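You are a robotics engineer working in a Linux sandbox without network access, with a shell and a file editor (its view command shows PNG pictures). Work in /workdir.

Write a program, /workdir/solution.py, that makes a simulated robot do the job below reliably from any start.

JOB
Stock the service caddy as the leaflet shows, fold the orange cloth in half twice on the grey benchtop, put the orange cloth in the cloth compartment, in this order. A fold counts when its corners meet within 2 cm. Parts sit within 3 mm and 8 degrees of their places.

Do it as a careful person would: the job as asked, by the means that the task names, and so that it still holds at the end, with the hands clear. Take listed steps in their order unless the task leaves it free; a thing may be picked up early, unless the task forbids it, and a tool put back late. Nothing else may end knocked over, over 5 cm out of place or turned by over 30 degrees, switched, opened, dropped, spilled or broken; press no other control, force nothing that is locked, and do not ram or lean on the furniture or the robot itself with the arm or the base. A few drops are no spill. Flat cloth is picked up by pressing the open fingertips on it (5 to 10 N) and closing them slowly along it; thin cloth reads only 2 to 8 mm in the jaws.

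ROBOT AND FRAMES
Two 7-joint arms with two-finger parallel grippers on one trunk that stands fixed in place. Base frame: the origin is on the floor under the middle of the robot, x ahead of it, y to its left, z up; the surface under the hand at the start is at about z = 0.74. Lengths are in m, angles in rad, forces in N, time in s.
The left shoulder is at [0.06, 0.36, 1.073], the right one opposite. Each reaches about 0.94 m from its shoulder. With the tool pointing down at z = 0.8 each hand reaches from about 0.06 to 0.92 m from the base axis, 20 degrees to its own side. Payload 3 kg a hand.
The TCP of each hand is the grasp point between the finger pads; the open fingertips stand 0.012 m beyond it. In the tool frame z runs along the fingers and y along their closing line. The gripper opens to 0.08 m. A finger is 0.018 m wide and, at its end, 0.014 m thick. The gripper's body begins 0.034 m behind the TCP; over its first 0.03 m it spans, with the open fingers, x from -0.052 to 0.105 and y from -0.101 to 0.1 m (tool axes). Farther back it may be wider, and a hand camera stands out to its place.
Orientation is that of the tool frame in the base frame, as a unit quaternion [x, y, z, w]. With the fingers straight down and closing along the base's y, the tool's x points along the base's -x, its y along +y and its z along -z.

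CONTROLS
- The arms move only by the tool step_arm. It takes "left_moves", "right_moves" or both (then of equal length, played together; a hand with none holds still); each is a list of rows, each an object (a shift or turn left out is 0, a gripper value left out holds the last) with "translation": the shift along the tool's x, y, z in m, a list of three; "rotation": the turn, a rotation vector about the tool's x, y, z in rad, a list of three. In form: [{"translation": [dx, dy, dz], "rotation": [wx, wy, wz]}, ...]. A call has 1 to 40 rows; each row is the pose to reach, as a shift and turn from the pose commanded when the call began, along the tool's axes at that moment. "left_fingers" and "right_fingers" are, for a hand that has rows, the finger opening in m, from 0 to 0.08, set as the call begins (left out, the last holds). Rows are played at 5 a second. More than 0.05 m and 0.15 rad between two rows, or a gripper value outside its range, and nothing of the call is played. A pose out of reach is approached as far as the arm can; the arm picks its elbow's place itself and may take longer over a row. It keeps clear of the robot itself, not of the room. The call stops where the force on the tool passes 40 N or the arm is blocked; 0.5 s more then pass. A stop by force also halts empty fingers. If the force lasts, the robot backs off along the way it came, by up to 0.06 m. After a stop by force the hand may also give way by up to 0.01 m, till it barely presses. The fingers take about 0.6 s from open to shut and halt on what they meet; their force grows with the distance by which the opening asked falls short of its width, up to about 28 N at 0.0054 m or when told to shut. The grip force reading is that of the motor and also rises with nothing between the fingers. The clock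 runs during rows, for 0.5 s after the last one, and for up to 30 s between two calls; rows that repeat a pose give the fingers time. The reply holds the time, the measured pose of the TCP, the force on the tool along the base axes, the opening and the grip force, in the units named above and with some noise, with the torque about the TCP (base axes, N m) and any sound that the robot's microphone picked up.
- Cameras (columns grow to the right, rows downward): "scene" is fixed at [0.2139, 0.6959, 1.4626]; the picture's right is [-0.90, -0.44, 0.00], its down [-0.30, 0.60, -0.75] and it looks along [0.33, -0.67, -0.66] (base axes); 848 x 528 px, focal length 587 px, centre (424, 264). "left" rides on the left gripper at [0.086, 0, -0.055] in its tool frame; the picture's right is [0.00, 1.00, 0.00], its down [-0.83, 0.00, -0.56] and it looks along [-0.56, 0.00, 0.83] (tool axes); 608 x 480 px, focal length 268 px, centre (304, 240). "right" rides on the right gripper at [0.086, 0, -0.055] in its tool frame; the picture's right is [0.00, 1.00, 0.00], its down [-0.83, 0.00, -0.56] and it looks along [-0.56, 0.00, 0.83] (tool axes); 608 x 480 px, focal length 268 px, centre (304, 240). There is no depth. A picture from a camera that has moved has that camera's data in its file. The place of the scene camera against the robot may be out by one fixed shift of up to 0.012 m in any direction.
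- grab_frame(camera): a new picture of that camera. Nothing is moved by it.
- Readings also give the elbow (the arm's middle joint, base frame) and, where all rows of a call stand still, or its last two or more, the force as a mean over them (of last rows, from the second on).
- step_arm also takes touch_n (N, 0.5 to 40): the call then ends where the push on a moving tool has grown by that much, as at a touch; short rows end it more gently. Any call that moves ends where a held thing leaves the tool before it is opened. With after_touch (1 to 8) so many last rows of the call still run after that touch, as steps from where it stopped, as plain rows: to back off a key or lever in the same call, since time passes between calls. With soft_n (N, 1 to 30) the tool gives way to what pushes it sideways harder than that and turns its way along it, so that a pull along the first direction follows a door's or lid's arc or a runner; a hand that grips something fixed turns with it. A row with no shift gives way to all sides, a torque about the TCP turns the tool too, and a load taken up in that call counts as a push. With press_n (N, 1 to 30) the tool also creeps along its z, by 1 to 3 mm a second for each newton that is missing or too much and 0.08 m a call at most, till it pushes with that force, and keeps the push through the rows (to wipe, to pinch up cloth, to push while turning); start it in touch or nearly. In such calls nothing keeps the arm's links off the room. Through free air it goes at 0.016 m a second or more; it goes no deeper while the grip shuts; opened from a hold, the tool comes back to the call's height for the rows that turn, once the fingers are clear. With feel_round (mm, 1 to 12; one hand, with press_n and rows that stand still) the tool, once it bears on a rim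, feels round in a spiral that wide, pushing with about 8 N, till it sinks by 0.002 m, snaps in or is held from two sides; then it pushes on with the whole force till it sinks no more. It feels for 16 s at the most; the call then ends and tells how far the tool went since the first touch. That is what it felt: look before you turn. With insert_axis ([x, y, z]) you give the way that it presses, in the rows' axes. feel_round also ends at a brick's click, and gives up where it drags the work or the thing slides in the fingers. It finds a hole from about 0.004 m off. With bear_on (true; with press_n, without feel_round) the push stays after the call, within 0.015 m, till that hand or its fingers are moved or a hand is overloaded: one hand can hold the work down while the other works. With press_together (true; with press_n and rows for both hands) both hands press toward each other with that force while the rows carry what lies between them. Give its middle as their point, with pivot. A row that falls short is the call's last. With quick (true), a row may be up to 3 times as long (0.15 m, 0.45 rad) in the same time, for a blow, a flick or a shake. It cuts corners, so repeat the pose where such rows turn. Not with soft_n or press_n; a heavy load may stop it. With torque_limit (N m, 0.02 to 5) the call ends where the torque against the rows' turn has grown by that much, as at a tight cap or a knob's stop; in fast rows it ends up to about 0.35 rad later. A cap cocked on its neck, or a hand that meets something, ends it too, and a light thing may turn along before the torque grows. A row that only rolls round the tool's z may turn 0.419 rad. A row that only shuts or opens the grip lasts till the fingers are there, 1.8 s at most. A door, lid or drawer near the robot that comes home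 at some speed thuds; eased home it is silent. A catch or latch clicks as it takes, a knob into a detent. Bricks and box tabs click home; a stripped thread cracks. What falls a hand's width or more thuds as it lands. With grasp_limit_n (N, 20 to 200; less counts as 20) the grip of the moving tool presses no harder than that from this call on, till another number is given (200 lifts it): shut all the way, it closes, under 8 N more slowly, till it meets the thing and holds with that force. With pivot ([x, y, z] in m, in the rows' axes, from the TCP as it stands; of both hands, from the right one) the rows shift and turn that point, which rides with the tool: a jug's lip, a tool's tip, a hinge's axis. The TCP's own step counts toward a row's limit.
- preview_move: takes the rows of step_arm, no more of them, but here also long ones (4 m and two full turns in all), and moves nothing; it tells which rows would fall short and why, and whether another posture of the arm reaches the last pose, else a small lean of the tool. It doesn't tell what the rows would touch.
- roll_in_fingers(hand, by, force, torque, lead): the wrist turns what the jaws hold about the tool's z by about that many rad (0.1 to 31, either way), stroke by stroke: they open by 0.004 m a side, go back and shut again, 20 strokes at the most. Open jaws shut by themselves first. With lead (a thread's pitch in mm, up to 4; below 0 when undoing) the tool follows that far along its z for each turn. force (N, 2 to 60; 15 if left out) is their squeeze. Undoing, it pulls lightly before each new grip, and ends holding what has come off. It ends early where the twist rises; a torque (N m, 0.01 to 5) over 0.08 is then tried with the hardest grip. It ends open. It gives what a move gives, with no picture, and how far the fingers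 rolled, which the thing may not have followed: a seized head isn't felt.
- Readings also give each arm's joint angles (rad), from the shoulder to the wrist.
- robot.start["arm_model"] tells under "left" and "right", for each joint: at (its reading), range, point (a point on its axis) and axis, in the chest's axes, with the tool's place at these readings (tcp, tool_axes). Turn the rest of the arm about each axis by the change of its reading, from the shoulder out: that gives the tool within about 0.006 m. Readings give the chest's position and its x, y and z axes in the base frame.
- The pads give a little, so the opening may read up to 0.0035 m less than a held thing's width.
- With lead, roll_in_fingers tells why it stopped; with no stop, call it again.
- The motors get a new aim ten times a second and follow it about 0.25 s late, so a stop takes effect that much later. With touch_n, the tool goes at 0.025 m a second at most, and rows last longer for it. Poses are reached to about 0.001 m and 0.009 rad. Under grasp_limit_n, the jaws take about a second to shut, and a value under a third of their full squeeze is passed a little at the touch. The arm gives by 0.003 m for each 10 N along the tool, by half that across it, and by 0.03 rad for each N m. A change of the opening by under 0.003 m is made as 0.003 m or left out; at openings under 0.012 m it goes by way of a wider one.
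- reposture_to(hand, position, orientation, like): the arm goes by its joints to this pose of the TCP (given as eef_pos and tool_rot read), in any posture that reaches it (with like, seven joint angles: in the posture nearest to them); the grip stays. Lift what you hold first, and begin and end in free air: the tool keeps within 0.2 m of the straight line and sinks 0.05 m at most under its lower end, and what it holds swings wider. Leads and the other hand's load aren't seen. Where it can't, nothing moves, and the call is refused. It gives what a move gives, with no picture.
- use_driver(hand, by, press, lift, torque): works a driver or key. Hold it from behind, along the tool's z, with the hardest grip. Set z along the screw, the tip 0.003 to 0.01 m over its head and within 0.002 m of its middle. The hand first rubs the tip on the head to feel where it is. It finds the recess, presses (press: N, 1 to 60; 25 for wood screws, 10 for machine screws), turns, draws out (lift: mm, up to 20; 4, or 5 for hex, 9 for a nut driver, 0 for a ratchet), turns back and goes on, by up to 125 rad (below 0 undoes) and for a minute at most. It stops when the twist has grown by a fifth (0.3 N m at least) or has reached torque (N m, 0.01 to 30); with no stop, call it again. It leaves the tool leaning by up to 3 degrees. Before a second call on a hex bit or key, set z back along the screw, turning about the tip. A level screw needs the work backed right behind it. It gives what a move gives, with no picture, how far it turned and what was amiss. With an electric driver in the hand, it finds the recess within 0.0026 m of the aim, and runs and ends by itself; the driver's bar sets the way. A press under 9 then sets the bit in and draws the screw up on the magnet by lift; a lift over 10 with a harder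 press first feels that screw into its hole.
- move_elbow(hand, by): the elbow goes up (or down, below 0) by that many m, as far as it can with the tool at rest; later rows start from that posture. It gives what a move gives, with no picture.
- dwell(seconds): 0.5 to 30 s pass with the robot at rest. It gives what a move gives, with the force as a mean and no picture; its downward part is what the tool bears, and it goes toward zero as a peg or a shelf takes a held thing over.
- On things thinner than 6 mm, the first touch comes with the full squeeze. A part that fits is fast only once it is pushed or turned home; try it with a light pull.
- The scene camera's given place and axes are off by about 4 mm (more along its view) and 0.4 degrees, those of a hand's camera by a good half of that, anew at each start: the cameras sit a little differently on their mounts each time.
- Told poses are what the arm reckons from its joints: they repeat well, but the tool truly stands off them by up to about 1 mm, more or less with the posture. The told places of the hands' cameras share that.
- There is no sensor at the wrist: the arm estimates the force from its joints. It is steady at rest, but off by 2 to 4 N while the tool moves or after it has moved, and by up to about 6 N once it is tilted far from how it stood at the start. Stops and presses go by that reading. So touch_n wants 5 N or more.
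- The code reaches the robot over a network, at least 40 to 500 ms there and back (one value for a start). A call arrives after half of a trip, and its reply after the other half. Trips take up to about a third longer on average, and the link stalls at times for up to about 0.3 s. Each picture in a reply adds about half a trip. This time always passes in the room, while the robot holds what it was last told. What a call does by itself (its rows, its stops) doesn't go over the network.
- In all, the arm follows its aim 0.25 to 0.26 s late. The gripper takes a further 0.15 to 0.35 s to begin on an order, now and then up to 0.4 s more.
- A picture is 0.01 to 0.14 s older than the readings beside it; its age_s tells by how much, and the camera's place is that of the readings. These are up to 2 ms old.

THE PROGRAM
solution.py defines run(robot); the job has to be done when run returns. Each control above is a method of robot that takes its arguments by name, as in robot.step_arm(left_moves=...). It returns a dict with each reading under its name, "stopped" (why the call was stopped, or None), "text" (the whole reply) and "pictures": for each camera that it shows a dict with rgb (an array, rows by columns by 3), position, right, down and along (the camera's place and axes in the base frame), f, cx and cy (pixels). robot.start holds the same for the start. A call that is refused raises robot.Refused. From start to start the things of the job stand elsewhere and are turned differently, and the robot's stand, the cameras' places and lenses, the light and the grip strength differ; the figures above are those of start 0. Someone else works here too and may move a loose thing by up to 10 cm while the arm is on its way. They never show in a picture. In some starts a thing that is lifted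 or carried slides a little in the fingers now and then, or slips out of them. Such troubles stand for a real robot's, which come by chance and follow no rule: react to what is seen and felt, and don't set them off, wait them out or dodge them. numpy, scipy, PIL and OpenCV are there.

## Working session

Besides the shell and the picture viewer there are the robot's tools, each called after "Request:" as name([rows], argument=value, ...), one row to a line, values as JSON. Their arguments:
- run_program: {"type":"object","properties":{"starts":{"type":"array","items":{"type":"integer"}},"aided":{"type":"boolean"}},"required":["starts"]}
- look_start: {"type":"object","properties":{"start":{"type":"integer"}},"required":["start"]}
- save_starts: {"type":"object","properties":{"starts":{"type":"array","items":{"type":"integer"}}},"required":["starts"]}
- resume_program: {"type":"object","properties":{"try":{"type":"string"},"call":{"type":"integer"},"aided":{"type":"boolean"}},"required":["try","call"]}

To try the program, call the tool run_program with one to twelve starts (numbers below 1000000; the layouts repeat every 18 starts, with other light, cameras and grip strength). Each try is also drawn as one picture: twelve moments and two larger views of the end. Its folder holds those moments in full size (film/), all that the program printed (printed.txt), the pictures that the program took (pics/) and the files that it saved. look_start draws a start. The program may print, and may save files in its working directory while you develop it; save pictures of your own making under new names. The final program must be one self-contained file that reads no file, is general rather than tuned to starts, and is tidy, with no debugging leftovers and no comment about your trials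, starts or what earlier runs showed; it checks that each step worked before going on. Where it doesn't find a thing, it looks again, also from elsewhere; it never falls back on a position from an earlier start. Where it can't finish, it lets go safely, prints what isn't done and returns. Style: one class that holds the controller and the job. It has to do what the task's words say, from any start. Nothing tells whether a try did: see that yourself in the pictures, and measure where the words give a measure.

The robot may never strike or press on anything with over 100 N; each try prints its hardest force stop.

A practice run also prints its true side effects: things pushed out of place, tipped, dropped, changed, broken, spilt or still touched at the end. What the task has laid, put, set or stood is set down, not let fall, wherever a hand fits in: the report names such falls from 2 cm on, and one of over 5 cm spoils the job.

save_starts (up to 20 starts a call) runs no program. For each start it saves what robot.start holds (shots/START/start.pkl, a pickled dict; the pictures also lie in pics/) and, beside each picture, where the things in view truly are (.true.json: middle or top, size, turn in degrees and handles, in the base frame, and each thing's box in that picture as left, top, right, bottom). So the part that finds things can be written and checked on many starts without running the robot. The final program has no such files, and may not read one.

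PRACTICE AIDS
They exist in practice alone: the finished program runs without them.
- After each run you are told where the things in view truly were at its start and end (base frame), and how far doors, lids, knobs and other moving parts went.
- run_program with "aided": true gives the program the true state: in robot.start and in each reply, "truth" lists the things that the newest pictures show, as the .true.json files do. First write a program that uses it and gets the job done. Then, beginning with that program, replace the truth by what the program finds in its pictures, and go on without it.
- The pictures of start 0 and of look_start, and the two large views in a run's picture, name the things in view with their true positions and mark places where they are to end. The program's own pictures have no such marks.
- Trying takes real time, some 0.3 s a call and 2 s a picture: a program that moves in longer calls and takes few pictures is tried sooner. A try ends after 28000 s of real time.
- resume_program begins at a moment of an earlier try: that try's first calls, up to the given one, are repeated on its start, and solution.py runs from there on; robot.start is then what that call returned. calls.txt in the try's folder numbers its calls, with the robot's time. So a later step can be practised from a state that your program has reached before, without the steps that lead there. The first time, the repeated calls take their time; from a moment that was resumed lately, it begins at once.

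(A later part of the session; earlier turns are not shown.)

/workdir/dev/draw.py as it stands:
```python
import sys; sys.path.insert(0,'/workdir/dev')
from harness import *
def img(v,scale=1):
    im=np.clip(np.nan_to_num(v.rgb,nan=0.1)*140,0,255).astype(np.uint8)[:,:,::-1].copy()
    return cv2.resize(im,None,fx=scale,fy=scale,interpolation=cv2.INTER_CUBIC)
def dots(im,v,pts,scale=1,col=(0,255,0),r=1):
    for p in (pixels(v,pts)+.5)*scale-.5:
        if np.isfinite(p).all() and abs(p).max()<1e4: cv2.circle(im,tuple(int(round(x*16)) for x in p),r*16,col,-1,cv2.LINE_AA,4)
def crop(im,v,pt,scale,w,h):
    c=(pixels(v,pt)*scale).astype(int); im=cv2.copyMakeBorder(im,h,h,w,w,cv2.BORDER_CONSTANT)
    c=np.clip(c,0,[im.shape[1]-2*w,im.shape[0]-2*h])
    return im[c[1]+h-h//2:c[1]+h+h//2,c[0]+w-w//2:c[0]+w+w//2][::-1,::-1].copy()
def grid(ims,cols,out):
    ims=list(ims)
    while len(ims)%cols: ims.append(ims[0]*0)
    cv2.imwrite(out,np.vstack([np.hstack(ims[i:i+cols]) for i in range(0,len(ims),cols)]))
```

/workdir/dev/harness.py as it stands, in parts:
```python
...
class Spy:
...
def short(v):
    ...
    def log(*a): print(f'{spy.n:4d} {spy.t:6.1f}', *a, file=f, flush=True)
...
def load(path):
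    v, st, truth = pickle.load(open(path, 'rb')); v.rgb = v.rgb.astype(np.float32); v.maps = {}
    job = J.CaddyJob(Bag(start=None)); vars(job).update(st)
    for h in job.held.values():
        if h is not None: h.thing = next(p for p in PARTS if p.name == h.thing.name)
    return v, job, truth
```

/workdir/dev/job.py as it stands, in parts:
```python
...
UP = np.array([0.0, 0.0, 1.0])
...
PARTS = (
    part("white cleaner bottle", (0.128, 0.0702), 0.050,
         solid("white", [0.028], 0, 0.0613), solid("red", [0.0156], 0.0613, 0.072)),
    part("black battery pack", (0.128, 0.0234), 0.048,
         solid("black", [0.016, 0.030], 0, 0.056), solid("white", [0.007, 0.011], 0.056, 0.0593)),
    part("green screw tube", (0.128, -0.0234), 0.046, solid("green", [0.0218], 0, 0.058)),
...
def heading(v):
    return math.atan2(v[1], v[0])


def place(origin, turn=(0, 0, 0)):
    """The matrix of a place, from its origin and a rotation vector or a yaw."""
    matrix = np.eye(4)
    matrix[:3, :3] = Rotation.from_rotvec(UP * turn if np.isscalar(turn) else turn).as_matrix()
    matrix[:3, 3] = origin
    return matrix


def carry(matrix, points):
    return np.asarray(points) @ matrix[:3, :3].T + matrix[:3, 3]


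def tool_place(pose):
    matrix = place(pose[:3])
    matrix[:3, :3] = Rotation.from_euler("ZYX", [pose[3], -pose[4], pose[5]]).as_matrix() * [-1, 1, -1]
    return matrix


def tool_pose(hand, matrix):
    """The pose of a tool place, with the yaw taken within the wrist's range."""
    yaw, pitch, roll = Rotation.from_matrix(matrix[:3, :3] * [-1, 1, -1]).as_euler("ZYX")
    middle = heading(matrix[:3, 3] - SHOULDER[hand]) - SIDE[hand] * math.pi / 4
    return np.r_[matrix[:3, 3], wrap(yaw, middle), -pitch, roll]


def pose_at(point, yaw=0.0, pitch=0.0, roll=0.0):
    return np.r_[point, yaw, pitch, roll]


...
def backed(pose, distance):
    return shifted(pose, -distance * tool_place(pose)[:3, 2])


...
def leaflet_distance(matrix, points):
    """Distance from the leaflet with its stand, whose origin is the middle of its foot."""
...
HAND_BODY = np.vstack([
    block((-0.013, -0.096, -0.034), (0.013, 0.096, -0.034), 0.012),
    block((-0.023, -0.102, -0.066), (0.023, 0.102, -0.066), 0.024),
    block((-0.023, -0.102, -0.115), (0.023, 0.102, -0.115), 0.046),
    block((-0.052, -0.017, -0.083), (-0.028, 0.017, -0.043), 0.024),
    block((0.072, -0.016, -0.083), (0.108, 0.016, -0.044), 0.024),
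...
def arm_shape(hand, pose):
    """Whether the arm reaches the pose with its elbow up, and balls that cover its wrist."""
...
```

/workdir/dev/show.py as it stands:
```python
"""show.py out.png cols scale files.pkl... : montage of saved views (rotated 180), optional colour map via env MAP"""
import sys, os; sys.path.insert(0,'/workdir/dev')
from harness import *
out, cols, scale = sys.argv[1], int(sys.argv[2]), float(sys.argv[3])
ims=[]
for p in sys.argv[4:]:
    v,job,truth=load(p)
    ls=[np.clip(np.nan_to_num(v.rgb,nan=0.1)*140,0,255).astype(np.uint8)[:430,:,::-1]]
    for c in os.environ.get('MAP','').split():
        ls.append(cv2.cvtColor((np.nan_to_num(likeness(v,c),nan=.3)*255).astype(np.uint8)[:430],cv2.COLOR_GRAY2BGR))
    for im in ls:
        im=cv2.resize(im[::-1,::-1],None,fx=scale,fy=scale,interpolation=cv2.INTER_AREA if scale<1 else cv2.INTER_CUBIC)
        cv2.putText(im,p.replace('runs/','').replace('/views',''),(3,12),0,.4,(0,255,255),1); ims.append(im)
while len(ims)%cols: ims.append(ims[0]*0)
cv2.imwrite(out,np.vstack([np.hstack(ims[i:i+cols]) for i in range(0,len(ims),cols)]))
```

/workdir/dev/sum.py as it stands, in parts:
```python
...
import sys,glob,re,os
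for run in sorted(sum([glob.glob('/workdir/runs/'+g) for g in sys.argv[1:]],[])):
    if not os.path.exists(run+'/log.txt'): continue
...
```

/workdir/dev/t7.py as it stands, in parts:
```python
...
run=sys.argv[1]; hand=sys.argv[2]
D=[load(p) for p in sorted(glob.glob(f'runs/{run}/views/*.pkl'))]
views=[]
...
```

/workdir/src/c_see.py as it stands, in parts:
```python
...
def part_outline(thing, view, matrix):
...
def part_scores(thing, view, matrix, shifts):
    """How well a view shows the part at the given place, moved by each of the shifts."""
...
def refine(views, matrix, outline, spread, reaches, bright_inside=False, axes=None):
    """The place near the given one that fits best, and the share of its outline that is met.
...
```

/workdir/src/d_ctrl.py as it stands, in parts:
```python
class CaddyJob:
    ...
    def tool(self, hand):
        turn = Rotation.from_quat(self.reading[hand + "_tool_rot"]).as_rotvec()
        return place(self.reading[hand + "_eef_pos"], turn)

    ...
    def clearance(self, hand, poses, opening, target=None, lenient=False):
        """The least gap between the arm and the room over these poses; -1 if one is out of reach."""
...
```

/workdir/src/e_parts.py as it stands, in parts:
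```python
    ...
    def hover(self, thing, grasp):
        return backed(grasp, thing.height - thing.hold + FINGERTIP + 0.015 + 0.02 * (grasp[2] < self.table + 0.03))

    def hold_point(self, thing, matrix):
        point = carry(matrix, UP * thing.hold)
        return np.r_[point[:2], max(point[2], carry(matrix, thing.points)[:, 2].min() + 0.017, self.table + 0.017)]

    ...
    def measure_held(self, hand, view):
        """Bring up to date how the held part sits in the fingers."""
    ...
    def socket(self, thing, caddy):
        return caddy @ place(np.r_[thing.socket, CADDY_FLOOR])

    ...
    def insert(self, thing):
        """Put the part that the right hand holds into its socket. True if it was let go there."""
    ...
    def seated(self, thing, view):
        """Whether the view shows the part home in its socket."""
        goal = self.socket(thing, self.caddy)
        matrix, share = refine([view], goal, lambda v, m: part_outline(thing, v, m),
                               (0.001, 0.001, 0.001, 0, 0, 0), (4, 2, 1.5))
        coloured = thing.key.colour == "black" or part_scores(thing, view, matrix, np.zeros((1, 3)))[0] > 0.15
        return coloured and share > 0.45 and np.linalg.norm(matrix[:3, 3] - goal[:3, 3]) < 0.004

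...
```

```bash
cd /workdir; sed -n '/>> stock purple/,/>> stock blue/p' runs/010_start9/log.txt | cut -c1-220 | head -90; sed -n '/>> stock red/,$p' runs/010_start9/log.txt | cut -c1-220 | head -14
```

```text
 104  220.7 >> stock purple
 104  220.7 >> pick purple
 104  220.7 choose_grasp purple -> {hand=right pose=[0.5266, 0.2336, 0.7777, 0.3115, -0.0, 0.0] opening=0.0333 width=0.0173 cost=0.0578 inserts=True}  
 105  225.7   . 17r r[0.5245, 0.2346, 0.8076] w0.033 F[-0.3, 0.0, 0.7] {'right_fingers': 0.0333}  
 106  225.7 measure purple -> True [[0.5254 0.2337 0.7407] yaw 107.8 tilt 0.0] ERR [-0.6 -0.3  0.7] -0.2 
 107  227.9   . 3r r[0.5253, 0.2323, 0.7969] w0.033 F[-0.4, -0.5, 0.0]   
 108  229.7   . 4r r[0.5253, 0.2338, 0.7776] w0.033 F[-0.4, 0.6, 0.5] {'touch_n': 10}  
 109  232.0   . 5r r[0.5254, 0.2338, 0.7777] w0.0173 F[-0.4, 0.6, 0.4] {'right_fingers': 0.0}  
 109  232.0 pick purple -> {hand=right pose=[0.5254, 0.2337, 0.7777, 0.3104, -0.0, 0.0] opening=0.0333 width=0.0173 cost=0.0578 inserts=True}  
 109  232.0 >> insert purple
 109  232.0 socket_yaw purple -> 1.5590  
 110  237.2   . 21r r[0.6216, -0.3785, 0.8288] w0.0173 F[-0.1, -0.7, 1.0]   
 111  237.2 measure_held right -> 0.8851 inhand [0.0016 0.0002 0.0357] lean 0.024 ERR [-0.6 -1.6  2.1] ttilt 1 
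 111  237.2 find_sockets (arr(16, 3)) -> [[ 0.5542 -0.4016  0.7408] yaw -0.2 tilt 0.0]  
 111  237.2 socket_yaw purple -> 1.5596  
 112  239.5   . 3r r[0.6204, -0.376, 0.8023] w0.0173 F[-1.2, 0.3, -1.3]   
 113  241.2   . 6r r[0.6206, -0.3764, 0.7973] w0.0173 F[-0.1, -0.5, 1.3] {'touch_n': 9} STOP changed by as much as was asked; the command 
 114  242.6   . 2r r[0.6202, -0.3756, 0.8123] w0.0173 F[1.9, 0.4, 1.1]   
 114  242.6 socket_yaw purple -> 1.5596  
 115  243.7   . 1r r[0.6203, -0.3772, 0.8262] w0.0173 F[-0.6, -0.3, -1.1]   
 116  243.7 measure_held right -> 0.8696 inhand [-0.0003 -0.      0.0348] lean 0.166 ERR [-0.6 -3.5  2.2] ttilt 2 
 116  243.7 find_sockets (arr(16, 3)) -> [[ 0.5543 -0.4016  0.7408] yaw -0.2 tilt 0.0]  
 116  243.7 socket_yaw purple -> 1.5584  
 117  245.9   . 3r r[0.621, -0.3726, 0.801] w0.0173 F[-2.0, -1.0, 0.7]   
 118  248.1   . 6r r[0.6206, -0.3733, 0.7856] w0.0173 F[-1.0, 0.0, -2.8] {'touch_n': 9} STOP changed by as much as was asked; the command 
 119  249.4   . 2r r[0.6205, -0.3727, 0.8015] w0.0173 F[0.1, 0.2, -1.6]   
 119  249.4 socket_yaw purple -> 1.5584  
 120  250.7   . 2r r[0.6199, -0.3736, 0.8251] w0.0173 F[0.5, -0.2, -0.9]   
 121  250.7 measure_held right -> 0.8510 inhand [0.0006 0.0005 0.0348] lean 0.164 ERR [-0.7 -2.8  3.8] ttilt 10 
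 121  250.7 find_sockets (arr(16, 3)) -> [[ 0.5527 -0.4016  0.7407] yaw -0.4 tilt 0.0]  
 121  250.7 socket_yaw purple -> 1.5619  
 122  253.1   . 3r r[0.621, -0.3723, 0.8006] w0.0173 F[-0.3, -0.2, 0.3]   
 123  254.6   . 6r r[0.6208, -0.3725, 0.7983] w0.0173 F[-0.2, -0.1, 1.4] {'touch_n': 9} STOP changed by as much as was asked; the command 
 124  255.9   . 2r r[0.622, -0.3728, 0.8127] w0.0173 F[-0.7, 0.0, -0.5]   
 124  255.9 socket_yaw purple -> 1.5619  
 125  257.1   . 1r r[0.6203, -0.3729, 0.8259] w0.0173 F[0.1, 1.2, 0.2]   
 126  257.1 measure_held right -> 0.7951 inhand [0.0008 0.0004 0.0348] lean 0.164 ERR [-1.2 -3.4  3.7] ttilt 10 
 126  257.1 find_sockets (arr(16, 3)) -> [[ 0.5528 -0.4017  0.7407] yaw -0.4 tilt 0.0]  
 126  257.1 socket_yaw purple -> 1.5616  
 127  259.3   . 3r r[0.6182, -0.3719, 0.8004] w0.0173 F[-0.2, -1.1, -0.5]   
 128  260.8   . 6r r[0.6179, -0.3724, 0.7975] w0.0173 F[0.5, 0.1, 0.4] {'touch_n': 9} STOP changed by as much as was asked; the command 
 129  262.1   . 2r r[0.6175, -0.3722, 0.8129] w0.0173 F[0.5, -1.6, 0.4]   
 129  262.1 socket_yaw purple -> 1.5616  
 130  263.3   . 1r r[0.6205, -0.3722, 0.8255] w0.0173 F[-0.9, 0.0, 0.1]   
 131  263.3 measure_held right -> 0.8937 inhand [0.0013 0.0005 0.0349] lean 0.163 ERR [-1.1 -4.1  3.3] ttilt 9 
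 131  263.3 find_sockets (arr(16, 3)) -> [[ 0.5514 -0.4014  0.7407] yaw -0.4 tilt 0.0]  
 131  263.3 socket_yaw purple -> 1.5622  
 132  265.6   . 3r r[0.6186, -0.3693, 0.8007] w0.0173 F[-0.2, -1.9, 1.9]   
 133  267.0   . 6r r[0.6186, -0.3694, 0.7993] w0.0173 F[0.0, -2.1, 0.6] {'touch_n': 9} STOP changed by as much as was asked; the command 
 134  268.3   . 2r r[0.6183, -0.3694, 0.8138] w0.0173 F[0.0, 1.0, -1.1]   
 134  268.3 socket_yaw purple -> 1.5622  
 135  269.5   . 1r r[0.6205, -0.3721, 0.8257] w0.0173 F[0.7, -1.3, -0.2]   
 136  269.5 measure_held right -> 0.9647 inhand [0.0015 0.0002 0.035 ] lean 0.162 ERR [-0.7 -4.3  3.5] ttilt 10 
 136  269.5 find_sockets (arr(16, 3)) -> [[ 0.5514 -0.4017  0.7407] yaw -0.4 tilt 0.0]  
 136  269.5 socket_yaw purple -> 1.5610  
 137  271.8   . 3r r[0.6183, -0.3743, 0.8004] w0.0173 F[0.7, -1.1, -0.6]   
 138  273.9   . 6r r[0.6183, -0.3732, 0.786] w0.0173 F[2.5, 0.2, -0.9] {'touch_n': 9} STOP changed by as much as was asked; the command 
 139  275.3   . 2r r[0.6172, -0.3732, 0.8018] w0.0173 F[-0.8, 0.9, -0.3]   
 139  275.3 socket_yaw purple -> 1.5610  
 140  276.7   . 2r r[0.622, -0.3721, 0.8252] w0.0173 F[0.1, -0.7, 1.3]   
 140  276.7 >> set_aside right
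 140  276.7 free_spot right -> ([0.618, -0.116, 0.7407], 0.2473, True)  
 141  280.7   . 15r r[0.6244, -0.1141, 0.8058] w0.0173 F[0.3, 0.2, -0.1]   
 142  280.7 measure_held right -> 0.8815 inhand [0.0001 0.0001 0.0372] lean 0.095 ERR [-2.1 -0.2  1.1] ttilt 9 
 143  282.8   . 2r r[0.6214, -0.1148, 0.7848] w0.0173 F[-1.5, -0.1, 1.1]   
 144  284.3   . 3r r[0.6214, -0.1151, 0.7787] w0.0173 F[-0.3, 0.1, 2.8] {'touch_n': 6}  
 145  286.6   . 5r r[0.6213, -0.1158, 0.7775] w0.0333 F[0.7, -0.3, 0.4] {'right_fingers': 0.0333}  
 146  288.2   . 3r r[0.624, -0.1138, 0.8083] w0.0333 F[1.1, 0.4, 0.2]   
 146  288.2 set_aside right -> None  
 146  288.2 insert purple -> False  
 146  288.2 >> pick purple
 146  288.2 choose_grasp purple -> {hand=right pose=[0.6179, -0.1159, 0.7787, 0.2552, -0.0, 0.0] opening=0.0335 width=0.0175 cost=0.0019 inserts=True}  
 147  289.8   . 3r r[0.6174, -0.116, 0.808] w0.0333 F[-0.8, 0.3, 0.1] {'right_fingers': 0.0335}  
 148  289.8 measure purple -> True [[ 0.6182 -0.1165  0.7407] yaw 104.1 tilt 0.0] ERR [-0.8  0.5  0.7] 0.1 
 149  292.0   . 3r r[0.6181, -0.1161, 0.7985] w0.0333 F[-0.4, 0.6, 0.4]   
 150  293.9   . 5r r[0.6183, -0.1169, 0.7775] w0.0333 F[0.4, -1.7, 0.7] {'touch_n': 10}  
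 151  296.3   . 5r r[0.6183, -0.117, 0.7777] w0.0173 F[0.3, -1.9, 1.0] {'right_fingers': 0.0}  
 151  296.3 pick purple -> {hand=right pose=[0.6182, -0.1165, 0.7777, 0.2457, -0.0, 0.0] opening=0.0335 width=0.0175 cost=0.0019 inserts=True}  
 151  296.3 >> insert purple
 151  296.3 socket_yaw purple -> 1.5671  
 152  300.4   . 16r r[0.62, -0.3784, 0.8289] w0.0171 F[-0.6, 0.5, 0.6]   
 153  300.4 measure_held right -> 0.9375 inhand [0.0005 0.0002 0.0393] lean 0.075 ERR [-0.3 -1.4  1.5] ttilt 0 
 153  300.4 find_sockets (arr(16, 3)) -> [[ 0.551  -0.4014  0.7407] yaw -0.4 tilt 0.0]  
 153  300.4 socket_yaw purple -> 1.5685  
 154  302.7   . 3r r[0.6178, -0.3756, 0.8059] w0.0171 F[0.6, 0.1, -0.3]   
 155  305.2   . 6r r[0.6177, -0.3757, 0.7853] w0.0171 F[-1.9, -0.8, 2.1] {'touch_n': 9} STOP changed by as much as was asked; the command 
 156  307.5   . 5r r[0.6164, -0.3752, 0.7854] w0.0261 F[-1.3, -2.0, 1.1] {'right_fingers': 0.0263}  
 157  308.8   . 2r r[0.6179, -0.3736, 0.8152] w0.0261 F[0.6, 1.0, 0.4]   
 157  308.8 insert purple -> True  
 158  308.8 seated purple -> False TRUE off [-3.3 -0.  -0.7] yaw 90.0 tilt 0 
 184  363.8 >> stock red
 184  363.8 >> pick red
 184  363.8 choose_grasp red -> None  
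 184  363.8 pick red -> None  
 184  363.8 >> scan
 185  368.5   . 15r r[0.3812, -0.5464, 1.0009] w0.0253 F[-0.4, -0.7, 1.4]   
 186  373.5   . 17r l[0.4468, -0.1243, 1.0244] w0.08 F[0.0, -2.2, 0.4] {'left_fingers': 0.08}  
 188  376.9   . 9r l[0.4991, 0.1456, 1.0241] w0.08 F[0.8, -2.7, -0.6] {'left_fingers': 0.08}  
 190  379.9   . 7r l[0.67, 0.2339, 1.0231] w0.08 F[1.6, -2.0, 1.5] {'left_fingers': 0.08}  
 191  379.9 scan -> None {'red': '1'} 
 191  379.9 >> pick red
 191  379.9 choose_grasp red -> None  
 191  379.9 pick red -> None  
 191  379.9 >> scan
```

```bash
cd /workdir; cat > dev/held.py <<'E'
import sys,glob; sys.path.insert(0,'/workdir/dev')
from harness import *
for run in sorted(sum([glob.glob('/workdir/runs/'+g) for g in sys.argv[1:]],[])):
    last=None
    for p in sorted(glob.glob(run+'/views/*.pkl')):
        v,job,truth=load(p); h=job.held[v.hand]
        if h is None: last=None; continue
        if last==h.thing.name: continue
        last=h.thing.name
        T=truth[h.thing.name]; tool=job.tool(v.hand); inv=np.linalg.inv(tool)
        prior=carry(h.matrix,UP*h.thing.height/2); tr=carry(inv,T['centre'])
        l0=h.matrix[0,2]
        job.measure_held(v.hand,v); post=carry(h.matrix,UP*h.thing.height/2)
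        a,b=1000*(tr-prior),1000*(tr-post)
        if abs(a).max()>2 or abs(b).max()>2 or abs(h.matrix[0,2]-l0)>.03 or (T['tilt']>2):
            print(p[14:].replace('/views',''),v.hand[0],h.thing.name[:6],'true-prior',a.round(1),'true-post',b.round(1),'dlean %.3f'%(h.matrix[0,2]-l0),'tilt',T['tilt'])
E
python dev/held.py '010*' '009*' 2>&1 | tail -60
```

```text
009_start0/0034.pkl l white  true-prior [1.3 0.9 1.1] true-post [ 2.5  1.1 -1.3] dlean -0.004 tilt 0
009_start0/0108.pkl l yellow true-prior [1.4 0.8 0.3] true-post [ 2.8  0.9 -1.7] dlean -0.012 tilt 0
009_start12/0089.pkl r brown  true-prior [-0.9 -0.3  0.8] true-post [ 0.3 -0.8  1.3] dlean -0.035 tilt 0
009_start12/0102.pkl l yellow true-prior [-5.8  0.8 -0.1] true-post [ 2.8  0.7 -6.3] dlean 0.006 tilt 0
009_start12/0128.pkl r purple true-prior [-1.3  0.4  1.2] true-post [-2.  -0.6  1. ] dlean 0.075 tilt 0
009_start12/0152.pkl r red ho true-prior [-0.8 -0.1  4. ] true-post [-2.5 -0.9  0.5] dlean 0.099 tilt 0
009_start16/0034.pkl l white  true-prior [2.  0.5 0.8] true-post [ 2.3  1.9 -1.4] dlean -0.004 tilt 0
009_start16/0088.pkl r black  true-prior [-0.5  0.  -0. ] true-post [ 2.5  0.4 -2.2] dlean -0.120 tilt 0
009_start16/0152.pkl l yellow true-prior [2.  0.4 0.5] true-post [ 2.7  1.6 -2.2] dlean -0.003 tilt 0
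009_start16/0177.pkl r purple true-prior [-3.2 -0.9  0.3] true-post [-2.7 -0.4 -1.3] dlean 0.004 tilt 0
009_start16/0189.pkl r blue s true-prior [-1.6 -0.4  0.8] true-post [-0.1 -0.6 -6.6] dlean 0.162 tilt 0
009_start16/0201.pkl r red ho true-prior [-2.1 -0.5  0. ] true-post [-3.  -0.2 -0.1] dlean -0.001 tilt 0
009_start4/0049.pkl l black  true-prior [1.4 0.2 1.1] true-post [ 4.5 -0.6 -1.6] dlean -0.078 tilt 0
009_start4/0140.pkl l red ho true-prior [1.2 0.2 1. ] true-post [ 2.2 -0.4 -2.1] dlean 0.008 tilt 1
009_start5/0087.pkl r brown  true-prior [-0.6  0.4  2.5] true-post [ 1.6  1.2 -0.3] dlean -0.004 tilt 0
009_start5/0123.pkl r blue s true-prior [-0.4 -0.3  3.3] true-post [-1.   0.1 -3.1] dlean 0.210 tilt 1
010_start1/0164.pkl r purple true-prior [-0.1 -0.3 -0. ] true-post [-2.1  0.1  1.7] dlean -0.016 tilt 0
010_start10/0112.pkl r purple true-prior [-0.1 -0.2  6.4] true-post [-1.3  0.   1.8] dlean 0.076 tilt 0
010_start10/0150.pkl r red ho true-prior [ 5.3 -1.1 -3.1] true-post [-0.5 -1.   0.9] dlean 0.083 tilt 0
010_start11/0061.pkl r white  true-prior [ 0.2 -0.2  1. ] true-post [-0.1  0.3 -0.1] dlean 0.001 tilt 90
010_start11/0077.pkl l white  true-prior [ 0.3 -0.   4. ] true-post [0.7 0.1 0.6] dlean -0.016 tilt 3
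010_start12/0089.pkl l yellow true-prior [ 1.3 -0.3 -0.3] true-post [ 2.5 -0.3 -0.8] dlean 0.004 tilt 0
010_start12/0113.pkl r purple true-prior [-0.3  0.5  5.1] true-post [-2.5  0.   2.3] dlean 0.115 tilt 0
010_start12/0125.pkl r blue s true-prior [-1.7  0.2  1.7] true-post [-2.1 -0.3  1.3] dlean 0.001 tilt 0
010_start2/0037.pkl l white  true-prior [0.9 0.2 0.9] true-post [ 2.3  0.  -1.1] dlean -0.014 tilt 1
010_start2/0073.pkl r green  true-prior [-0.8 -0.6  0.7] true-post [-3.2 -0.3  1.2] dlean 0.041 tilt 1
010_start2/0085.pkl r brown  true-prior [-0.8 -0.3  7.2] true-post [-2.9  0.1  2.7] dlean 0.029 tilt 0
010_start2/0098.pkl l yellow true-prior [2.1 0.6 1. ] true-post [ 2.1  0.9 -1.2] dlean 0.005 tilt 1
010_start5/0112.pkl r green  true-prior [ 1.8 -0.  -1.3] true-post [ 1.3  0.1 -1.6] dlean 0.000 tilt 88
010_start6/0062.pkl r green  true-prior [-1.5  0.1  0.4] true-post [-2.4  0.2  0.6] dlean 0.039 tilt 1
010_start7/0140.pkl l purple true-prior [-0.3 -0.1  3.8] true-post [0.8 0.1 0.7] dlean -0.020 tilt 1
010_start7/0186.pkl r red ho true-prior [-0.5 -0.7  1.4] true-post [-3.7 -0.5  4.2] dlean -0.030 tilt 0
010_start8/0100.pkl l yellow true-prior [1.1 0.9 0.2] true-post [ 3.3 -0.8 -1.7] dlean -0.010 tilt 0
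010_start8/0148.pkl r red ho true-prior [-1.4  0.7  0.3] true-post [-1.8  0.8  0.9] dlean 0.078 tilt 1
010_start9/0111.pkl r purple true-prior [ 0.3 -0.4  0.8] true-post [-1.6 -0.5  2.1] dlean 0.026 tilt 1
010_start9/0153.pkl r purple true-prior [ 0.6 -0.1  3.9] true-post [-1.4 -0.3  1.6] dlean 0.078 tilt 0
010_start9/0167.pkl r purple true-prior [ 5.4  0.1 -0.1] true-post [ 0.1 -0.2  0.7] dlean 0.063 tilt 2
```

```bash
cd /workdir; cat > dev/seat.py <<'E'
import sys,glob; sys.path.insert(0,'/workdir/dev')
from draw import *
ims=[]
for run in sorted(sum([glob.glob('/workdir/runs/'+g) for g in sys.argv[1:]],[])):
    for l in open(run+'/log.txt'):
        w=l.split()
        if len(w)>3 and w[2]=='seated':
            v,job,truth=load(f'{run}/views/{int(w[0]):04d}.pkl'); th=next(p for p in PARTS if p.name.startswith(w[3]))
            goal=job.socket(th,job.caddy)
            m,share=refine([v],goal,lambda v,m:part_outline(th,v,m),(0.001,0.001,0.001,0,0,0),(4,2,1.5))
            sc=part_scores(th,v,m,np.zeros((1,3)))[0]
            ok=job.seated(th,v)
            if not ok or share<.55 or sc<.3:
                print(run[14:],w[0],w[3],ok,'share %.2f col %.2f'%(share,sc),(1000*(m-goal)[:3,3]).round(1))
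                im=img(v,2); dots(im,v,carry(m,part_outline(th,v,m)[0]),2); ims.append(crop(im,v,carry(goal,UP*.03),2,300,300))
grid(ims[:12],4,'/tmp/a.png')
E
python dev/seat.py '010*'; sed -n '/>> stock red/,$p' runs/010_start7/log.txt | cut -c1-200 | grep -v "socket" | head -40
```

```text
010_start1 80 black True share 0.80 col 0.29 [ 0.2  1.  -0.2]
010_start10 56 black True share 0.65 col 0.28 [0.6 0.9 0.5]
010_start10 117 purple False share 0.44 col 0.91 [0.6 0.2 0.6]
010_start10 141 red False share 0.40 col 0.91 [0.9 0.4 0.5]
010_start11 106 black True share 0.81 col 0.28 [ 0.5  0.6 -0.6]
010_start12 55 black True share 0.86 col 0.29 [-0.3  0.6 -0.8]
010_start12 118 purple True share 0.54 col 0.91 [0.3 0.6 0.9]
010_start2 66 black True share 0.84 col 0.28 [ 0.2  0.7 -0.9]
010_start2 165 red True share 0.51 col 0.91 [-0.5  0.   0.9]
010_start6 55 black True share 0.79 col 0.27 [ 0.7  0.6 -0.7]
010_start6 118 purple True share 0.52 col 0.92 [0.4 0.  0. ]
010_start6 155 red False share 0.42 col 0.91 [ 0.6 -0.8  0.4]
010_start7 157 purple True share 0.55 col 0.91 [ 0.   0.1 -0.1]
010_start7 216 red True share 0.46 col 0.91 [-0.2 -1.5  0.6]
010_start9 158 purple False share 0.28 col 0.41 [0.7 0.7 0.7]
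 169  320.0 >> stock red
 169  320.0 >> pick red
 169  320.0 choose_grasp red -> {hand=right pose=[0.4841, 0.0513, 0.7777, 0.4471, -0.0, 0.0] opening=0.0393 width=0.0233 cost=0.0037 inserts=True}  
 170  323.4   . 13r r[0.4854, 0.0519, 0.8109] w0.0394 F[-0.3, -1.3, -0.3] {'right_fingers': 0.0393}  
 171  323.4 measure red -> True [[0.4899 0.0946 0.7537] yaw 112.6 tilt 90.0] axis [0.92 0.38 0.  ] ERR [ 6.3  2.7 -7.3] ttilt 0 
 171  323.4 pick red -> None  
 171  323.4 >> scan
 172  327.9   . 17r r[0.3817, -0.493, 1.0014] w0.0394 F[-0.7, -0.2, -1.0]   
 173  332.2   . 16r l[0.3984, -0.0718, 1.0245] w0.08 F[-1.1, -0.7, 1.4] {'left_fingers': 0.08}  
 175  334.7   . 9r l[0.45, 0.1985, 1.0242] w0.08 F[0.1, -0.9, 0.7] {'left_fingers': 0.08}  
 177  336.9   . 7r l[0.6207, 0.287, 1.0249] w0.08 F[0.0, -0.4, 1.3] {'left_fingers': 0.08}  
 178  336.9 scan -> None {'red': '2'} cpu 4.2
 178  336.9 >> pick red
 178  336.9 choose_grasp red -> {hand=right pose=[0.5036, 0.1014, 0.7777, 0.3892, -0.0, 0.0] opening=0.0393 width=0.0233 cost=0.0235 inserts=True}  
 179  343.6   . 10r l[0.3801, 0.4703, 1.0005] w0.08 F[0.6, 0.8, 0.9]   
 180  347.8   . 18r r[0.5054, 0.1016, 0.8097] w0.0394 F[-1.2, -0.7, -0.4] {'right_fingers': 0.0393}  
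 181  347.8 measure red -> True [[0.5022 0.0999 0.7407] yaw 111.9 tilt 0.0] ERR [-0.8 -0.1  0.7] -0.1 
 182  349.4   . 3r r[0.5028, 0.0996, 0.7992] w0.0394 F[0.7, -1.2, -0.7]   
 183  350.9   . 5r r[0.5018, 0.0996, 0.7774] w0.0394 F[1.2, -2.0, 0.4] {'touch_n': 10}  
 184  352.9   . 5r r[0.5018, 0.0996, 0.7775] w0.0234 F[1.1, -2.0, 0.4] {'right_fingers': 0.0}  
 184  352.9 pick red -> {hand=right pose=[0.5022, 0.0999, 0.7777, 0.3823, -0.0, 0.0] opening=0.0393 width=0.0233 cost=0.0235 inserts=True}  
 184  352.9 >> insert red
 185  357.2   . 19r r[0.5714, -0.424, 0.8302] w0.0234 F[0.3, 0.3, -0.2]   
 186  357.2 measure_held right -> 0.8967 inhand [ 0.0032 -0.0002  0.034 ] lean -0.026 ERR [-0.5 -3.7  4.2] ttilt 0 
 187  358.6   . 3r r[0.5715, -0.421, 0.7996] w0.0234 F[-0.2, 0.4, -0.6]   
 188  359.6   . 6r r[0.5711, -0.421, 0.7973] w0.0234 F[0.3, 1.1, -0.1] {'touch_n': 9} STOP changed by as much as was asked; the command 
 189  360.5   . 2r r[0.5712, -0.4207, 0.8118] w0.0234 F[0.7, -0.5, -1.7]   
 190  361.3   . 1r r[0.5709, -0.4212, 0.8257] w0.0234 F[1.0, -0.2, -1.9]   
 191  361.3 measure_held right -> 0.8174 inhand [0.0029 0.0005 0.0341] lean -0.026 ERR [-0.6 -3.2  3.5] ttilt 2 
 192  362.6   . 3r r[0.5711, -0.4217, 0.8004] w0.0234 F[0.3, -0.4, -0.1]   
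 193  363.7   . 6r r[0.5712, -0.4219, 0.7971] w0.0234 F[0.8, -0.1, -0.4] {'touch_n': 9} STOP changed by as much as was asked; the command 
 194  364.6   . 2r r[0.5709, -0.4212, 0.8119] w0.0234 F[1.2, 0.4, -2.2]   
 195  365.4   . 1r r[0.5721, -0.4209, 0.825] w0.0234 F[0.9, -1.0, -1.2]   
 196  365.4 measure_held right -> 0.7956 inhand [0.0028 0.0002 0.0342] lean -0.026 ERR [-0.2 -3.9  3.8] ttilt 2 
 197  366.7   . 3r r[0.572, -0.4225, 0.801] w0.0234 F[1.0, -0.4, -0.4]   
 198  367.9   . 6r r[0.5734, -0.4226, 0.7978] w0.0234 F[-0.9, -1.3, 0.2] {'touch_n': 9} STOP changed by as much as was asked; the command 
 199  368.8   . 2r r[0.5729, -0.4223, 0.8128] w0.0234 F[0.0, -0.8, -3.2]   
 200  369.6   . 1r r[0.5718, -0.421, 0.8255] w0.0234 F[-0.4, -1.0, -1.9]   
 201  369.6 measure_held right -> 0.7973 inhand [0.0027 0.0002 0.0342] lean -0.025 ERR [-0.6 -3.8  3.2] ttilt 2 
 202  370.9   . 3r r[0.5692, -0.422, 0.8009] w0.0234 F[0.5, -1.0, -0.3]   
```

View /tmp/a.png

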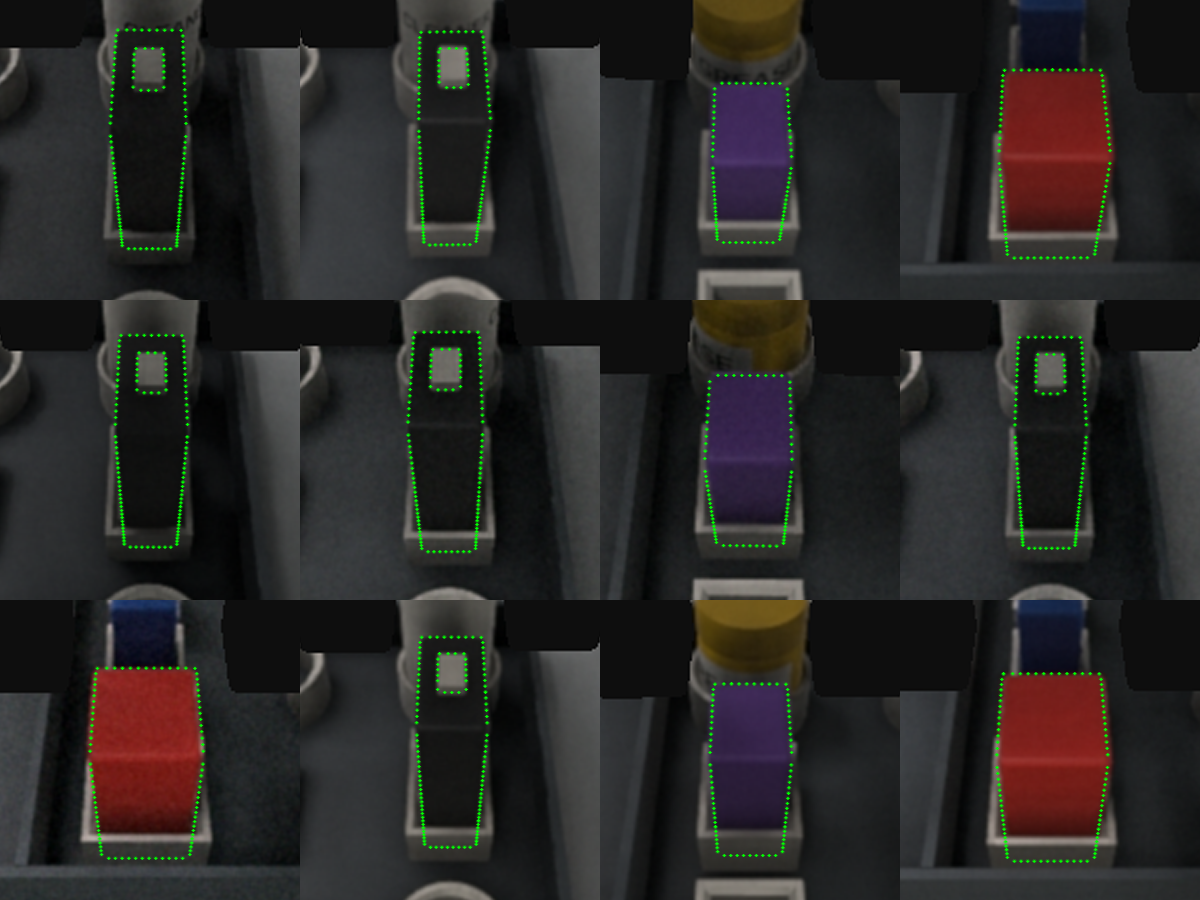

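```bash
cd /workdir; python - <<'E'
import sys; sys.path.insert(0,'dev')
from harness import *
v,job,truth=load('runs/010_start9/views/0191.pkl')
th=PARTS[7]; T=truth[th.name]; print(T['centre'],T['yaw'],short(job.bench),short(job.leaflet))
m=place(np.r_[T['centre'][:2],job.table],np.radians(T['yaw']-90))
pt=job.hold_point(th,m)
for k in range(4):
  for pitch in (0,.2,.4,.6,.8,-.2,-.4,-.6):
    pose=tool_pose('left',tool_place(pose_at(pt,heading(m[:2,1])+k*np.pi/2,pitch)))
    w=np.ptp(carry(m,th.body.points)@tool_place(pose)[:3,1])
    body=carry(tool_place(pose),HAND_BODY)
    print(k,pitch,pose[3].round(2),arm_shape('left',pose)[0],arm_shape('left',job.hover(th,pose))[0],'gap %.3f'%job.clearance('left',[pose,job.hover(th,pose)],w+.016,th,True),'leaf %.3f'%leaflet_distance(job.leaflet,body).min(), 'wall %.3f'%(job.bench[0,3]+.29-body[:,0].max()))
E
python - <<'E'
import json,glob
for s in range(18):
    d=json.load(open(glob.glob(f'/workdir/shots/{s}/pics/*scene*.true.json')[0]))
    d=d if isinstance(d,list) else d.get('things',d)
    print(s,[(t['name'].split()[0][:5],[round(x,2) for x in (t.get('centre') or t.get('middle') or t.get('top'))[:2]]) for t in d if any(k in t['name'] for k in('bottle','pack','tube','pot','box','tester','orange','leaflet','grey'))])
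E
```

```text
[0.87, 0.243, 0.761] 116.0 [[ 0.6375 -0.126   0.7407] yaw -0.5 tilt 0.0] [[ 0.738  -0.0173  0.7407] yaw -0.3 tilt 0.0]
0 0 2.02 False False gap -0.041 leaf -0.037 wall -0.044
0 0.2 2.02 False False gap -0.054 leaf -0.034 wall -0.054
0 0.4 2.02 False False gap -0.081 leaf -0.036 wall -0.063
0 0.6 2.02 False False gap -0.076 leaf -0.038 wall -0.071
0 0.8 2.02 False False gap -0.087 leaf -0.052 wall -0.077
0 -0.2 2.02 False False gap -0.036 leaf -0.036 wall -0.038
0 -0.4 2.02 False True gap -0.030 leaf -0.030 wall -0.032
0 -0.6 2.02 True True gap -0.023 leaf -0.014 wall -0.026
1 0 -2.69 False False gap -0.043 leaf -0.038 wall -0.047
1 0.2 -2.69 False False gap -0.062 leaf -0.027 wall -0.059
1 0.4 -2.69 False False gap -0.095 leaf -0.024 wall -0.068
1 0.6 -2.69 False False gap -0.141 leaf -0.018 wall -0.072
1 0.8 -2.69 False False gap -0.180 leaf -0.011 wall -0.076
1 -0.2 -2.69 False False gap -0.055 leaf -0.049 wall -0.037
1 -0.4 -2.69 True True gap -0.059 leaf -0.059 wall -0.024
1 -0.6 -2.69 True True gap -0.065 leaf -0.065 wall -0.007
2 0 -1.12 False False gap -0.041 leaf -0.005 wall -0.044
2 0.2 -1.12 False False gap -0.035 leaf 0.003 wall -0.038
2 0.4 -1.12 False True gap -0.029 leaf 0.010 wall -0.032
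2 0.6 -1.12 True True gap -0.023 leaf 0.016 wall -0.026
2 0.8 -1.12 True True gap -0.019 leaf 0.022 wall -0.022
2 -0.2 -1.12 False False gap -0.054 leaf -0.017 wall -0.054
2 -0.4 -1.12 False False gap -0.081 leaf -0.028 wall -0.063
2 -0.6 -1.12 False False gap -0.076 leaf -0.038 wall -0.071
3 0 0.45 False False gap -0.038 leaf -0.038 wall -0.008
3 0.2 0.45 False False gap -0.055 leaf -0.049 wall 0.004
3 0.4 0.45 True True gap -0.059 leaf -0.059 wall 0.017
3 0.6 0.45 True True gap -0.065 leaf -0.065 wall 0.023
3 0.8 0.45 True True gap -0.068 leaf -0.068 wall 0.029
3 -0.2 0.45 False False gap -0.046 leaf -0.027 wall -0.028
3 -0.4 0.45 False False gap -0.095 leaf -0.024 wall -0.046
3 -0.6 0.45 False False gap -0.141 leaf -0.018 wall -0.063
0 [('white', [0.74, 0.28]), ('black', [0.48, 0.23]), ('green', [0.58, 0.27]), ('brown', [0.43, 0.22]), ('yello', [0.65, 0.2]), ('purpl', [0.45, 0.02]), ('blue', [0.53, 0.07]), ('red', [0.64, 0.09]), ('orang', [0.56, -0.09]), ('grey', [0.64, -0.07]), ('servi', [0.8, -0.01])]
1 [('white', [0.46, 0.33]), ('black', [0.61, 0.09]), ('green', [0.84, 0.23]), ('brown', [0.64, 0.3]), ('yello', [0.79, 0.23]), ('purpl', [0.49, 0.06]), ('blue', [0.68, 0.07]), ('red', [0.65, 0.13]), ('orang', [0.6, -0.02]), ('grey', [0.69, -0.07]), ('servi', [0.88, -0.04])]
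2 [('white', [0.7, 0.24]), ('black', [0.51, 0.24]), ('green', [0.35, 0.04]), ('brown', [0.39, 0.15]), ('yello', [0.62, 0.24]), ('purpl', [0.32, 0.2]), ('blue', [0.42, 0.06]), ('red', [0.45, 0.19]), ('orang', [0.41, -0.13]), ('grey', [0.54, -0.12]), ('servi', [0.65, -0.07])]
3 [('white', [0.56, 0.08]), ('black', [0.64, 0.12]), ('green', [0.5, 0.11]), ('brown', [0.42, 0.15]), ('yello', [0.67, 0.22]), ('purpl', [0.41, 0.25]), ('red', [0.56, 0.16]), ('orang', [0.41, -0.06]), ('grey', [0.59, -0.12]), ('servi', [0.78, -0.06])]
4 [('white', [0.39, 0.1]), ('black', [0.66, 0.2]), ('green', [0.31, 0.22]), ('brown', [0.49, 0.19]), ('yello', [0.51, 0.1]), ('purpl', [0.46, 0.13]), ('blue', [0.26, 0.26]), ('red', [0.6, 0.23]), ('orang', [0.36, -0.04]), ('grey', [0.54, -0.12]), ('servi', [0.73, -0.08])]
5 [('white', [0.37, 0.05]), ('black', [0.7, 0.25]), ('green', [0.53, 0.18]), ('brown', [0.42, 0.23]), ('yello', [0.3, 0.09]), ('purpl', [0.3, 0.01]), ('blue', [0.5, 0.26]), ('red', [0.45, 0.11]), ('orang', [0.39, -0.14]), ('grey', [0.54, -0.12]), ('servi', [0.7, 0.0])]
6 [('white', [0.64, -0.04]), ('black', [0.47, 0.13]), ('green', [0.55, 0.04]), ('brown', [0.51, 0.01]), ('yello', [0.69, 0.17]), ('purpl', [0.63, 0.08]), ('blue', [0.45, -0.03]), ('red', [0.58, 0.22]), ('orang', [0.52, -0.14]), ('grey', [0.64, -0.12]), ('servi', [0.83, -0.07])]
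7 [('white', [0.54, 0.14]), ('black', [0.34, 0.17]), ('green', [0.46, 0.17]), ('brown', [0.49, 0.24]), ('yello', [0.57, 0.26]), ('purpl', [0.63, 0.27]), ('blue', [0.6, 0.03]), ('red', [0.48, 0.05]), ('orang', [0.49, -0.08]), ('grey', [0.59, -0.07]), ('servi', [0.74, -0.02])]
8 [('white', [0.35, 0.19]), ('black', [0.48, 0.22]), ('green', [0.72, 0.25]), ('brown', [0.49, 0.12]), ('yello', [0.62, 0.22]), ('purpl', [0.39, -0.05]), ('blue', [0.41, 0.16]), ('red', [0.4, 0.09]), ('orang', [0.44, -0.13]), ('grey', [0.59, -0.12]), ('servi', [0.72, -0.07])]
9 [('white', [0.61, 0.02]), ('black', [0.64, 0.18]), ('green', [0.43, -0.03]), ('brown', [0.41, 0.15]), ('yello', [0.46, 0.08]), ('purpl', [0.53, 0.23]), ('blue', [0.53, 0.04]), ('red', [0.87, 0.24]), ('orang', [0.47, -0.15]), ('grey', [0.64, -0.12]), ('servi', [0.84, -0.02])]
10 [('white', [0.42, 0.07]), ('black', [0.58, 0.17]), ('green', [0.31, 0.15]), ('brown', [0.68, 0.14]), ('yello', [0.59, 0.09]), ('purpl', [0.56, -0.02]), ('blue', [0.34, -0.06]), ('red', [0.49, 0.12]), ('orang', [0.38, -0.17]), ('grey', [0.54, -0.17]), ('servi', [0.74, -0.14])]
11 [('white', [0.34, 0.2]), ('black', [0.47, 0.15]), ('green', [0.44, 0.02]), ('brown', [0.31, -0.09]), ('yello', [0.31, 0.1]), ('purpl', [0.32, 0.01]), ('blue', [0.57, 0.02]), ('red', [0.48, -0.01]), ('orang', [0.45, -0.16]), ('grey', [0.54, -0.17]), ('servi', [0.74, -0.07])]
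12 [('white', [0.38, 0.06]), ('black', [0.58, 0.04]), ('green', [0.33, 0.05]), ('brown', [0.34, -0.14]), ('yello', [0.7, 0.1]), ('purpl', [0.46, 0.07]), ('blue', [0.36, -0.02]), ('red', [0.59, 0.17]), ('orang', [0.47, -0.16]), ('grey', [0.54, -0.23]), ('servi', [0.74, -0.19])]
13 [('white', [0.52, 0.12]), ('black', [0.44, 0.25]), ('green', [0.74, 0.28]), ('brown', [0.64, 0.26]), ('yello', [0.66, 0.17]), ('purpl', [0.48, 0.17]), ('blue', [0.69, 0.1]), ('red', [0.46, 0.07]), ('orang', [0.53, -0.13]), ('grey', [0.69, -0.07]), ('servi', [0.88, 0.0])]
14 [('white', [0.48, 0.1]), ('black', [0.37, 0.13]), ('green', [0.49, 0.06]), ('brown', [0.3, 0.13]), ('yello', [0.38, -0.03]), ('purpl', [0.32, -0.05]), ('blue', [0.57, 0.18]), ('red', [0.56, 0.11]), ('orang', [0.36, -0.19]), ('grey', [0.54, -0.17]), ('servi', [0.7, -0.09])]
15 [('white', [0.31, 0.11]), ('black', [0.35, 0.03]), ('green', [0.53, 0.23]), ('brown', [0.45, 0.15]), ('yello', [0.59, 0.28]), ('purpl', [0.68, 0.25]), ('blue', [0.47, 0.28]), ('red', [0.52, 0.11]), ('orang', [0.5, -0.03]), ('grey', [0.54, -0.07]), ('servi', [0.72, -0.01])]
16 [('white', [0.78, 0.24]), ('black', [0.72, 0.03]), ('green', [0.6, 0.11]), ('brown', [0.57, 0.24]), ('yello', [0.89, 0.23]), ('purpl', [0.49, 0.25]), ('blue', [0.48, 0.17]), ('red', [0.57, 0.18]), ('orang', [0.58, -0.04]), ('grey', [0.69, -0.07]), ('servi', [0.86, -0.02])]
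17 [('white', [0.7, 0.24]), ('black', [0.56, 0.09]), ('green', [0.51, 0.2]), ('brown', [0.56, 0.31]), ('yello', [0.77, 0.26]), ('purpl', [0.53, 0.15]), ('blue', [0.71, 0.05]), ('red', [0.69, 0.13]), ('orang', [0.51, -0.02]), ('grey', [0.69, -0.07]), ('servi', [0.88, -0.03])]
```

```bash
cd /workdir; python - <<'E'
import sys; sys.path.insert(0,'dev')
from harness import *
v,job,truth=load('runs/010_start9/views/0191.pkl')
th=PARTS[7]; T=truth[th.name]
m=place(np.r_[T['centre'][:2],job.table],np.radians(T['yaw']-90))
pt=job.hold_point(th,m); res=[]
for k in range(4):
 for dy in (-.45,-.3,-.15,0,.15,.3,.45):
  for pitch in (.4,.6,-.4,-.6,-.8,-1.,-1.2,-1.4):
   for roll in (-.3,-.15,0,.15,.3):
    for back in (0,.006):
     pose=tool_pose('left',tool_place(pose_at(pt,heading(m[:2,1])+k*np.pi/2+dy,pitch,roll))); pose=backed(pose,back)
     w=np.ptp(carry(m,th.body.points)@tool_place(pose)[:3,1])
     g=job.clearance('left',[pose,job.hover(th,pose)],w+.012,th)
     res.append((g,k,dy,pitch,roll,back,w))
res.sort(reverse=True)
for r in res[:8]: print(np.round(r,3))
for name,f in (('noroll',lambda r:r[4]==0),('nodyaw',lambda r:r[2]==0),('small',lambda r:abs(r[2])<.2 and abs(r[4])<.2),('none',lambda r:r[2]==0 and r[4]==0)):
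    print(name); [print(np.round(r,3)) for r in [r for r in res if f(r)][:4]]
E
python - <<'E'
import cv2
im=cv2.imread('/workdir/shots/9/pics/000_scene.png') if __import__('os').path.exists('/workdir/shots/9/pics/000_scene.png') else None
print(None if im is None else im.shape)
E
ls shots/9/pics
```

```text
[ 0.005  0.     0.15  -1.    -0.15   0.006  0.033]
[ 0.002  0.    -0.15  -1.2   -0.3    0.006  0.031]
[ 0.001  0.     0.15  -1.    -0.15   0.     0.033]
[ 0.001  0.     0.    -1.2   -0.15   0.006  0.029]
[ 0.001  0.     0.15  -0.8   -0.15   0.006  0.034]
[ 0.001  0.     0.15  -1.2    0.     0.006  0.027]
[0.001 2.    0.    0.6   0.3   0.006 0.037]
[-0.001  0.    -0.15  -1.    -0.3    0.006  0.032]
noroll
[ 0.001  0.     0.15  -1.2    0.     0.006  0.027]
[-0.003  0.     0.15  -1.2    0.     0.     0.027]
[-0.003  0.     0.15  -1.     0.     0.006  0.027]
[-0.006  0.     0.15  -1.     0.     0.     0.027]
nodyaw
[ 0.001  0.     0.    -1.2   -0.15   0.006  0.029]
[0.001 2.    0.    0.6   0.3   0.006 0.037]
[-0.002  0.     0.    -0.8   -0.3    0.006  0.036]
[-0.002  0.     0.    -1.    -0.15   0.006  0.03 ]
small
[ 0.005  0.     0.15  -1.    -0.15   0.006  0.033]
[ 0.001  0.     0.15  -1.    -0.15   0.     0.033]
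[ 0.001  0.     0.    -1.2   -0.15   0.006  0.029]
[ 0.001  0.     0.15  -0.8   -0.15   0.006  0.034]
none
[-0.009  0.     0.    -1.4    0.     0.006  0.023]
[-0.011  0.     0.    -1.2    0.     0.006  0.023]
[-0.014  0.     0.    -1.2    0.     0.     0.023]
[-0.014  0.     0.    -1.     0.     0.006  0.023]
(528, 848, 3)
000_left.json
000_left.png
000_left.true.json
000_right.json
000_right.png
000_right.true.json
000_scene.json
000_scene.png
000_scene.true.json
```

```bash
cd /workdir; ls runs/010_start9/views | tr '\n' ' '; python dev/show.py /tmp/a.png 2 1.0 runs/010_start9/views/0191.pkl runs/010_start9/views/0009.pkl; python - <<'E'
import cv2,numpy as np
a=cv2.imread('/tmp/a.png'); b=cv2.imread('/workdir/shots/9/pics/000_scene.png'); b=cv2.resize(b[0:400,0:500],None,fx=1.5,fy=1.5)
c=np.zeros((a.shape[0]+b.shape[0],a.shape[1],3),np.uint8); c[:a.shape[0]]=a; c[a.shape[0]:,:b.shape[1]]=b; cv2.imwrite('/tmp/a.png',c)
E
```

```text
0003.pkl 0004.pkl 0006.pkl 0007.pkl 0009.pkl 0010.pkl 0013.pkl 0015.pkl 0017.pkl 0019.pkl 0022.pkl 0024.pkl 0026.pkl 0028.pkl 0030.pkl 0033.pkl 0038.pkl 0043.pkl 0046.pkl 0051.pkl 0058.pkl 0063.pkl 0068.pkl 0070.pkl 0075.pkl 0080.pkl 0082.pkl 0087.pkl 0092.pkl 0094.pkl 0099.pkl 0104.pkl 0106.pkl 0111.pkl 0116.pkl 0121.pkl 0126.pkl 0131.pkl 0136.pkl 0142.pkl 0148.pkl 0153.pkl 0158.pkl 0161.pkl 0167.pkl 0172.pkl 0174.pkl 0179.pkl 0184.pkl 0187.pkl 0189.pkl 0191.pkl 0193.pkl 0195.pkl 0197.pkl 0199.pkl 0201.pkl 0203.pkl 0205.pkl 0207.pkl 0209.pkl 0211.pkl 0213.pkl 0215.pkl 0217.pkl 0219.pkl 0221.pkl 0223.pkl 0225.pkl 0227.pkl 0229.pkl 0231.pkl 0233.pkl 0235.pkl 0237.pkl 0239.pkl 
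```

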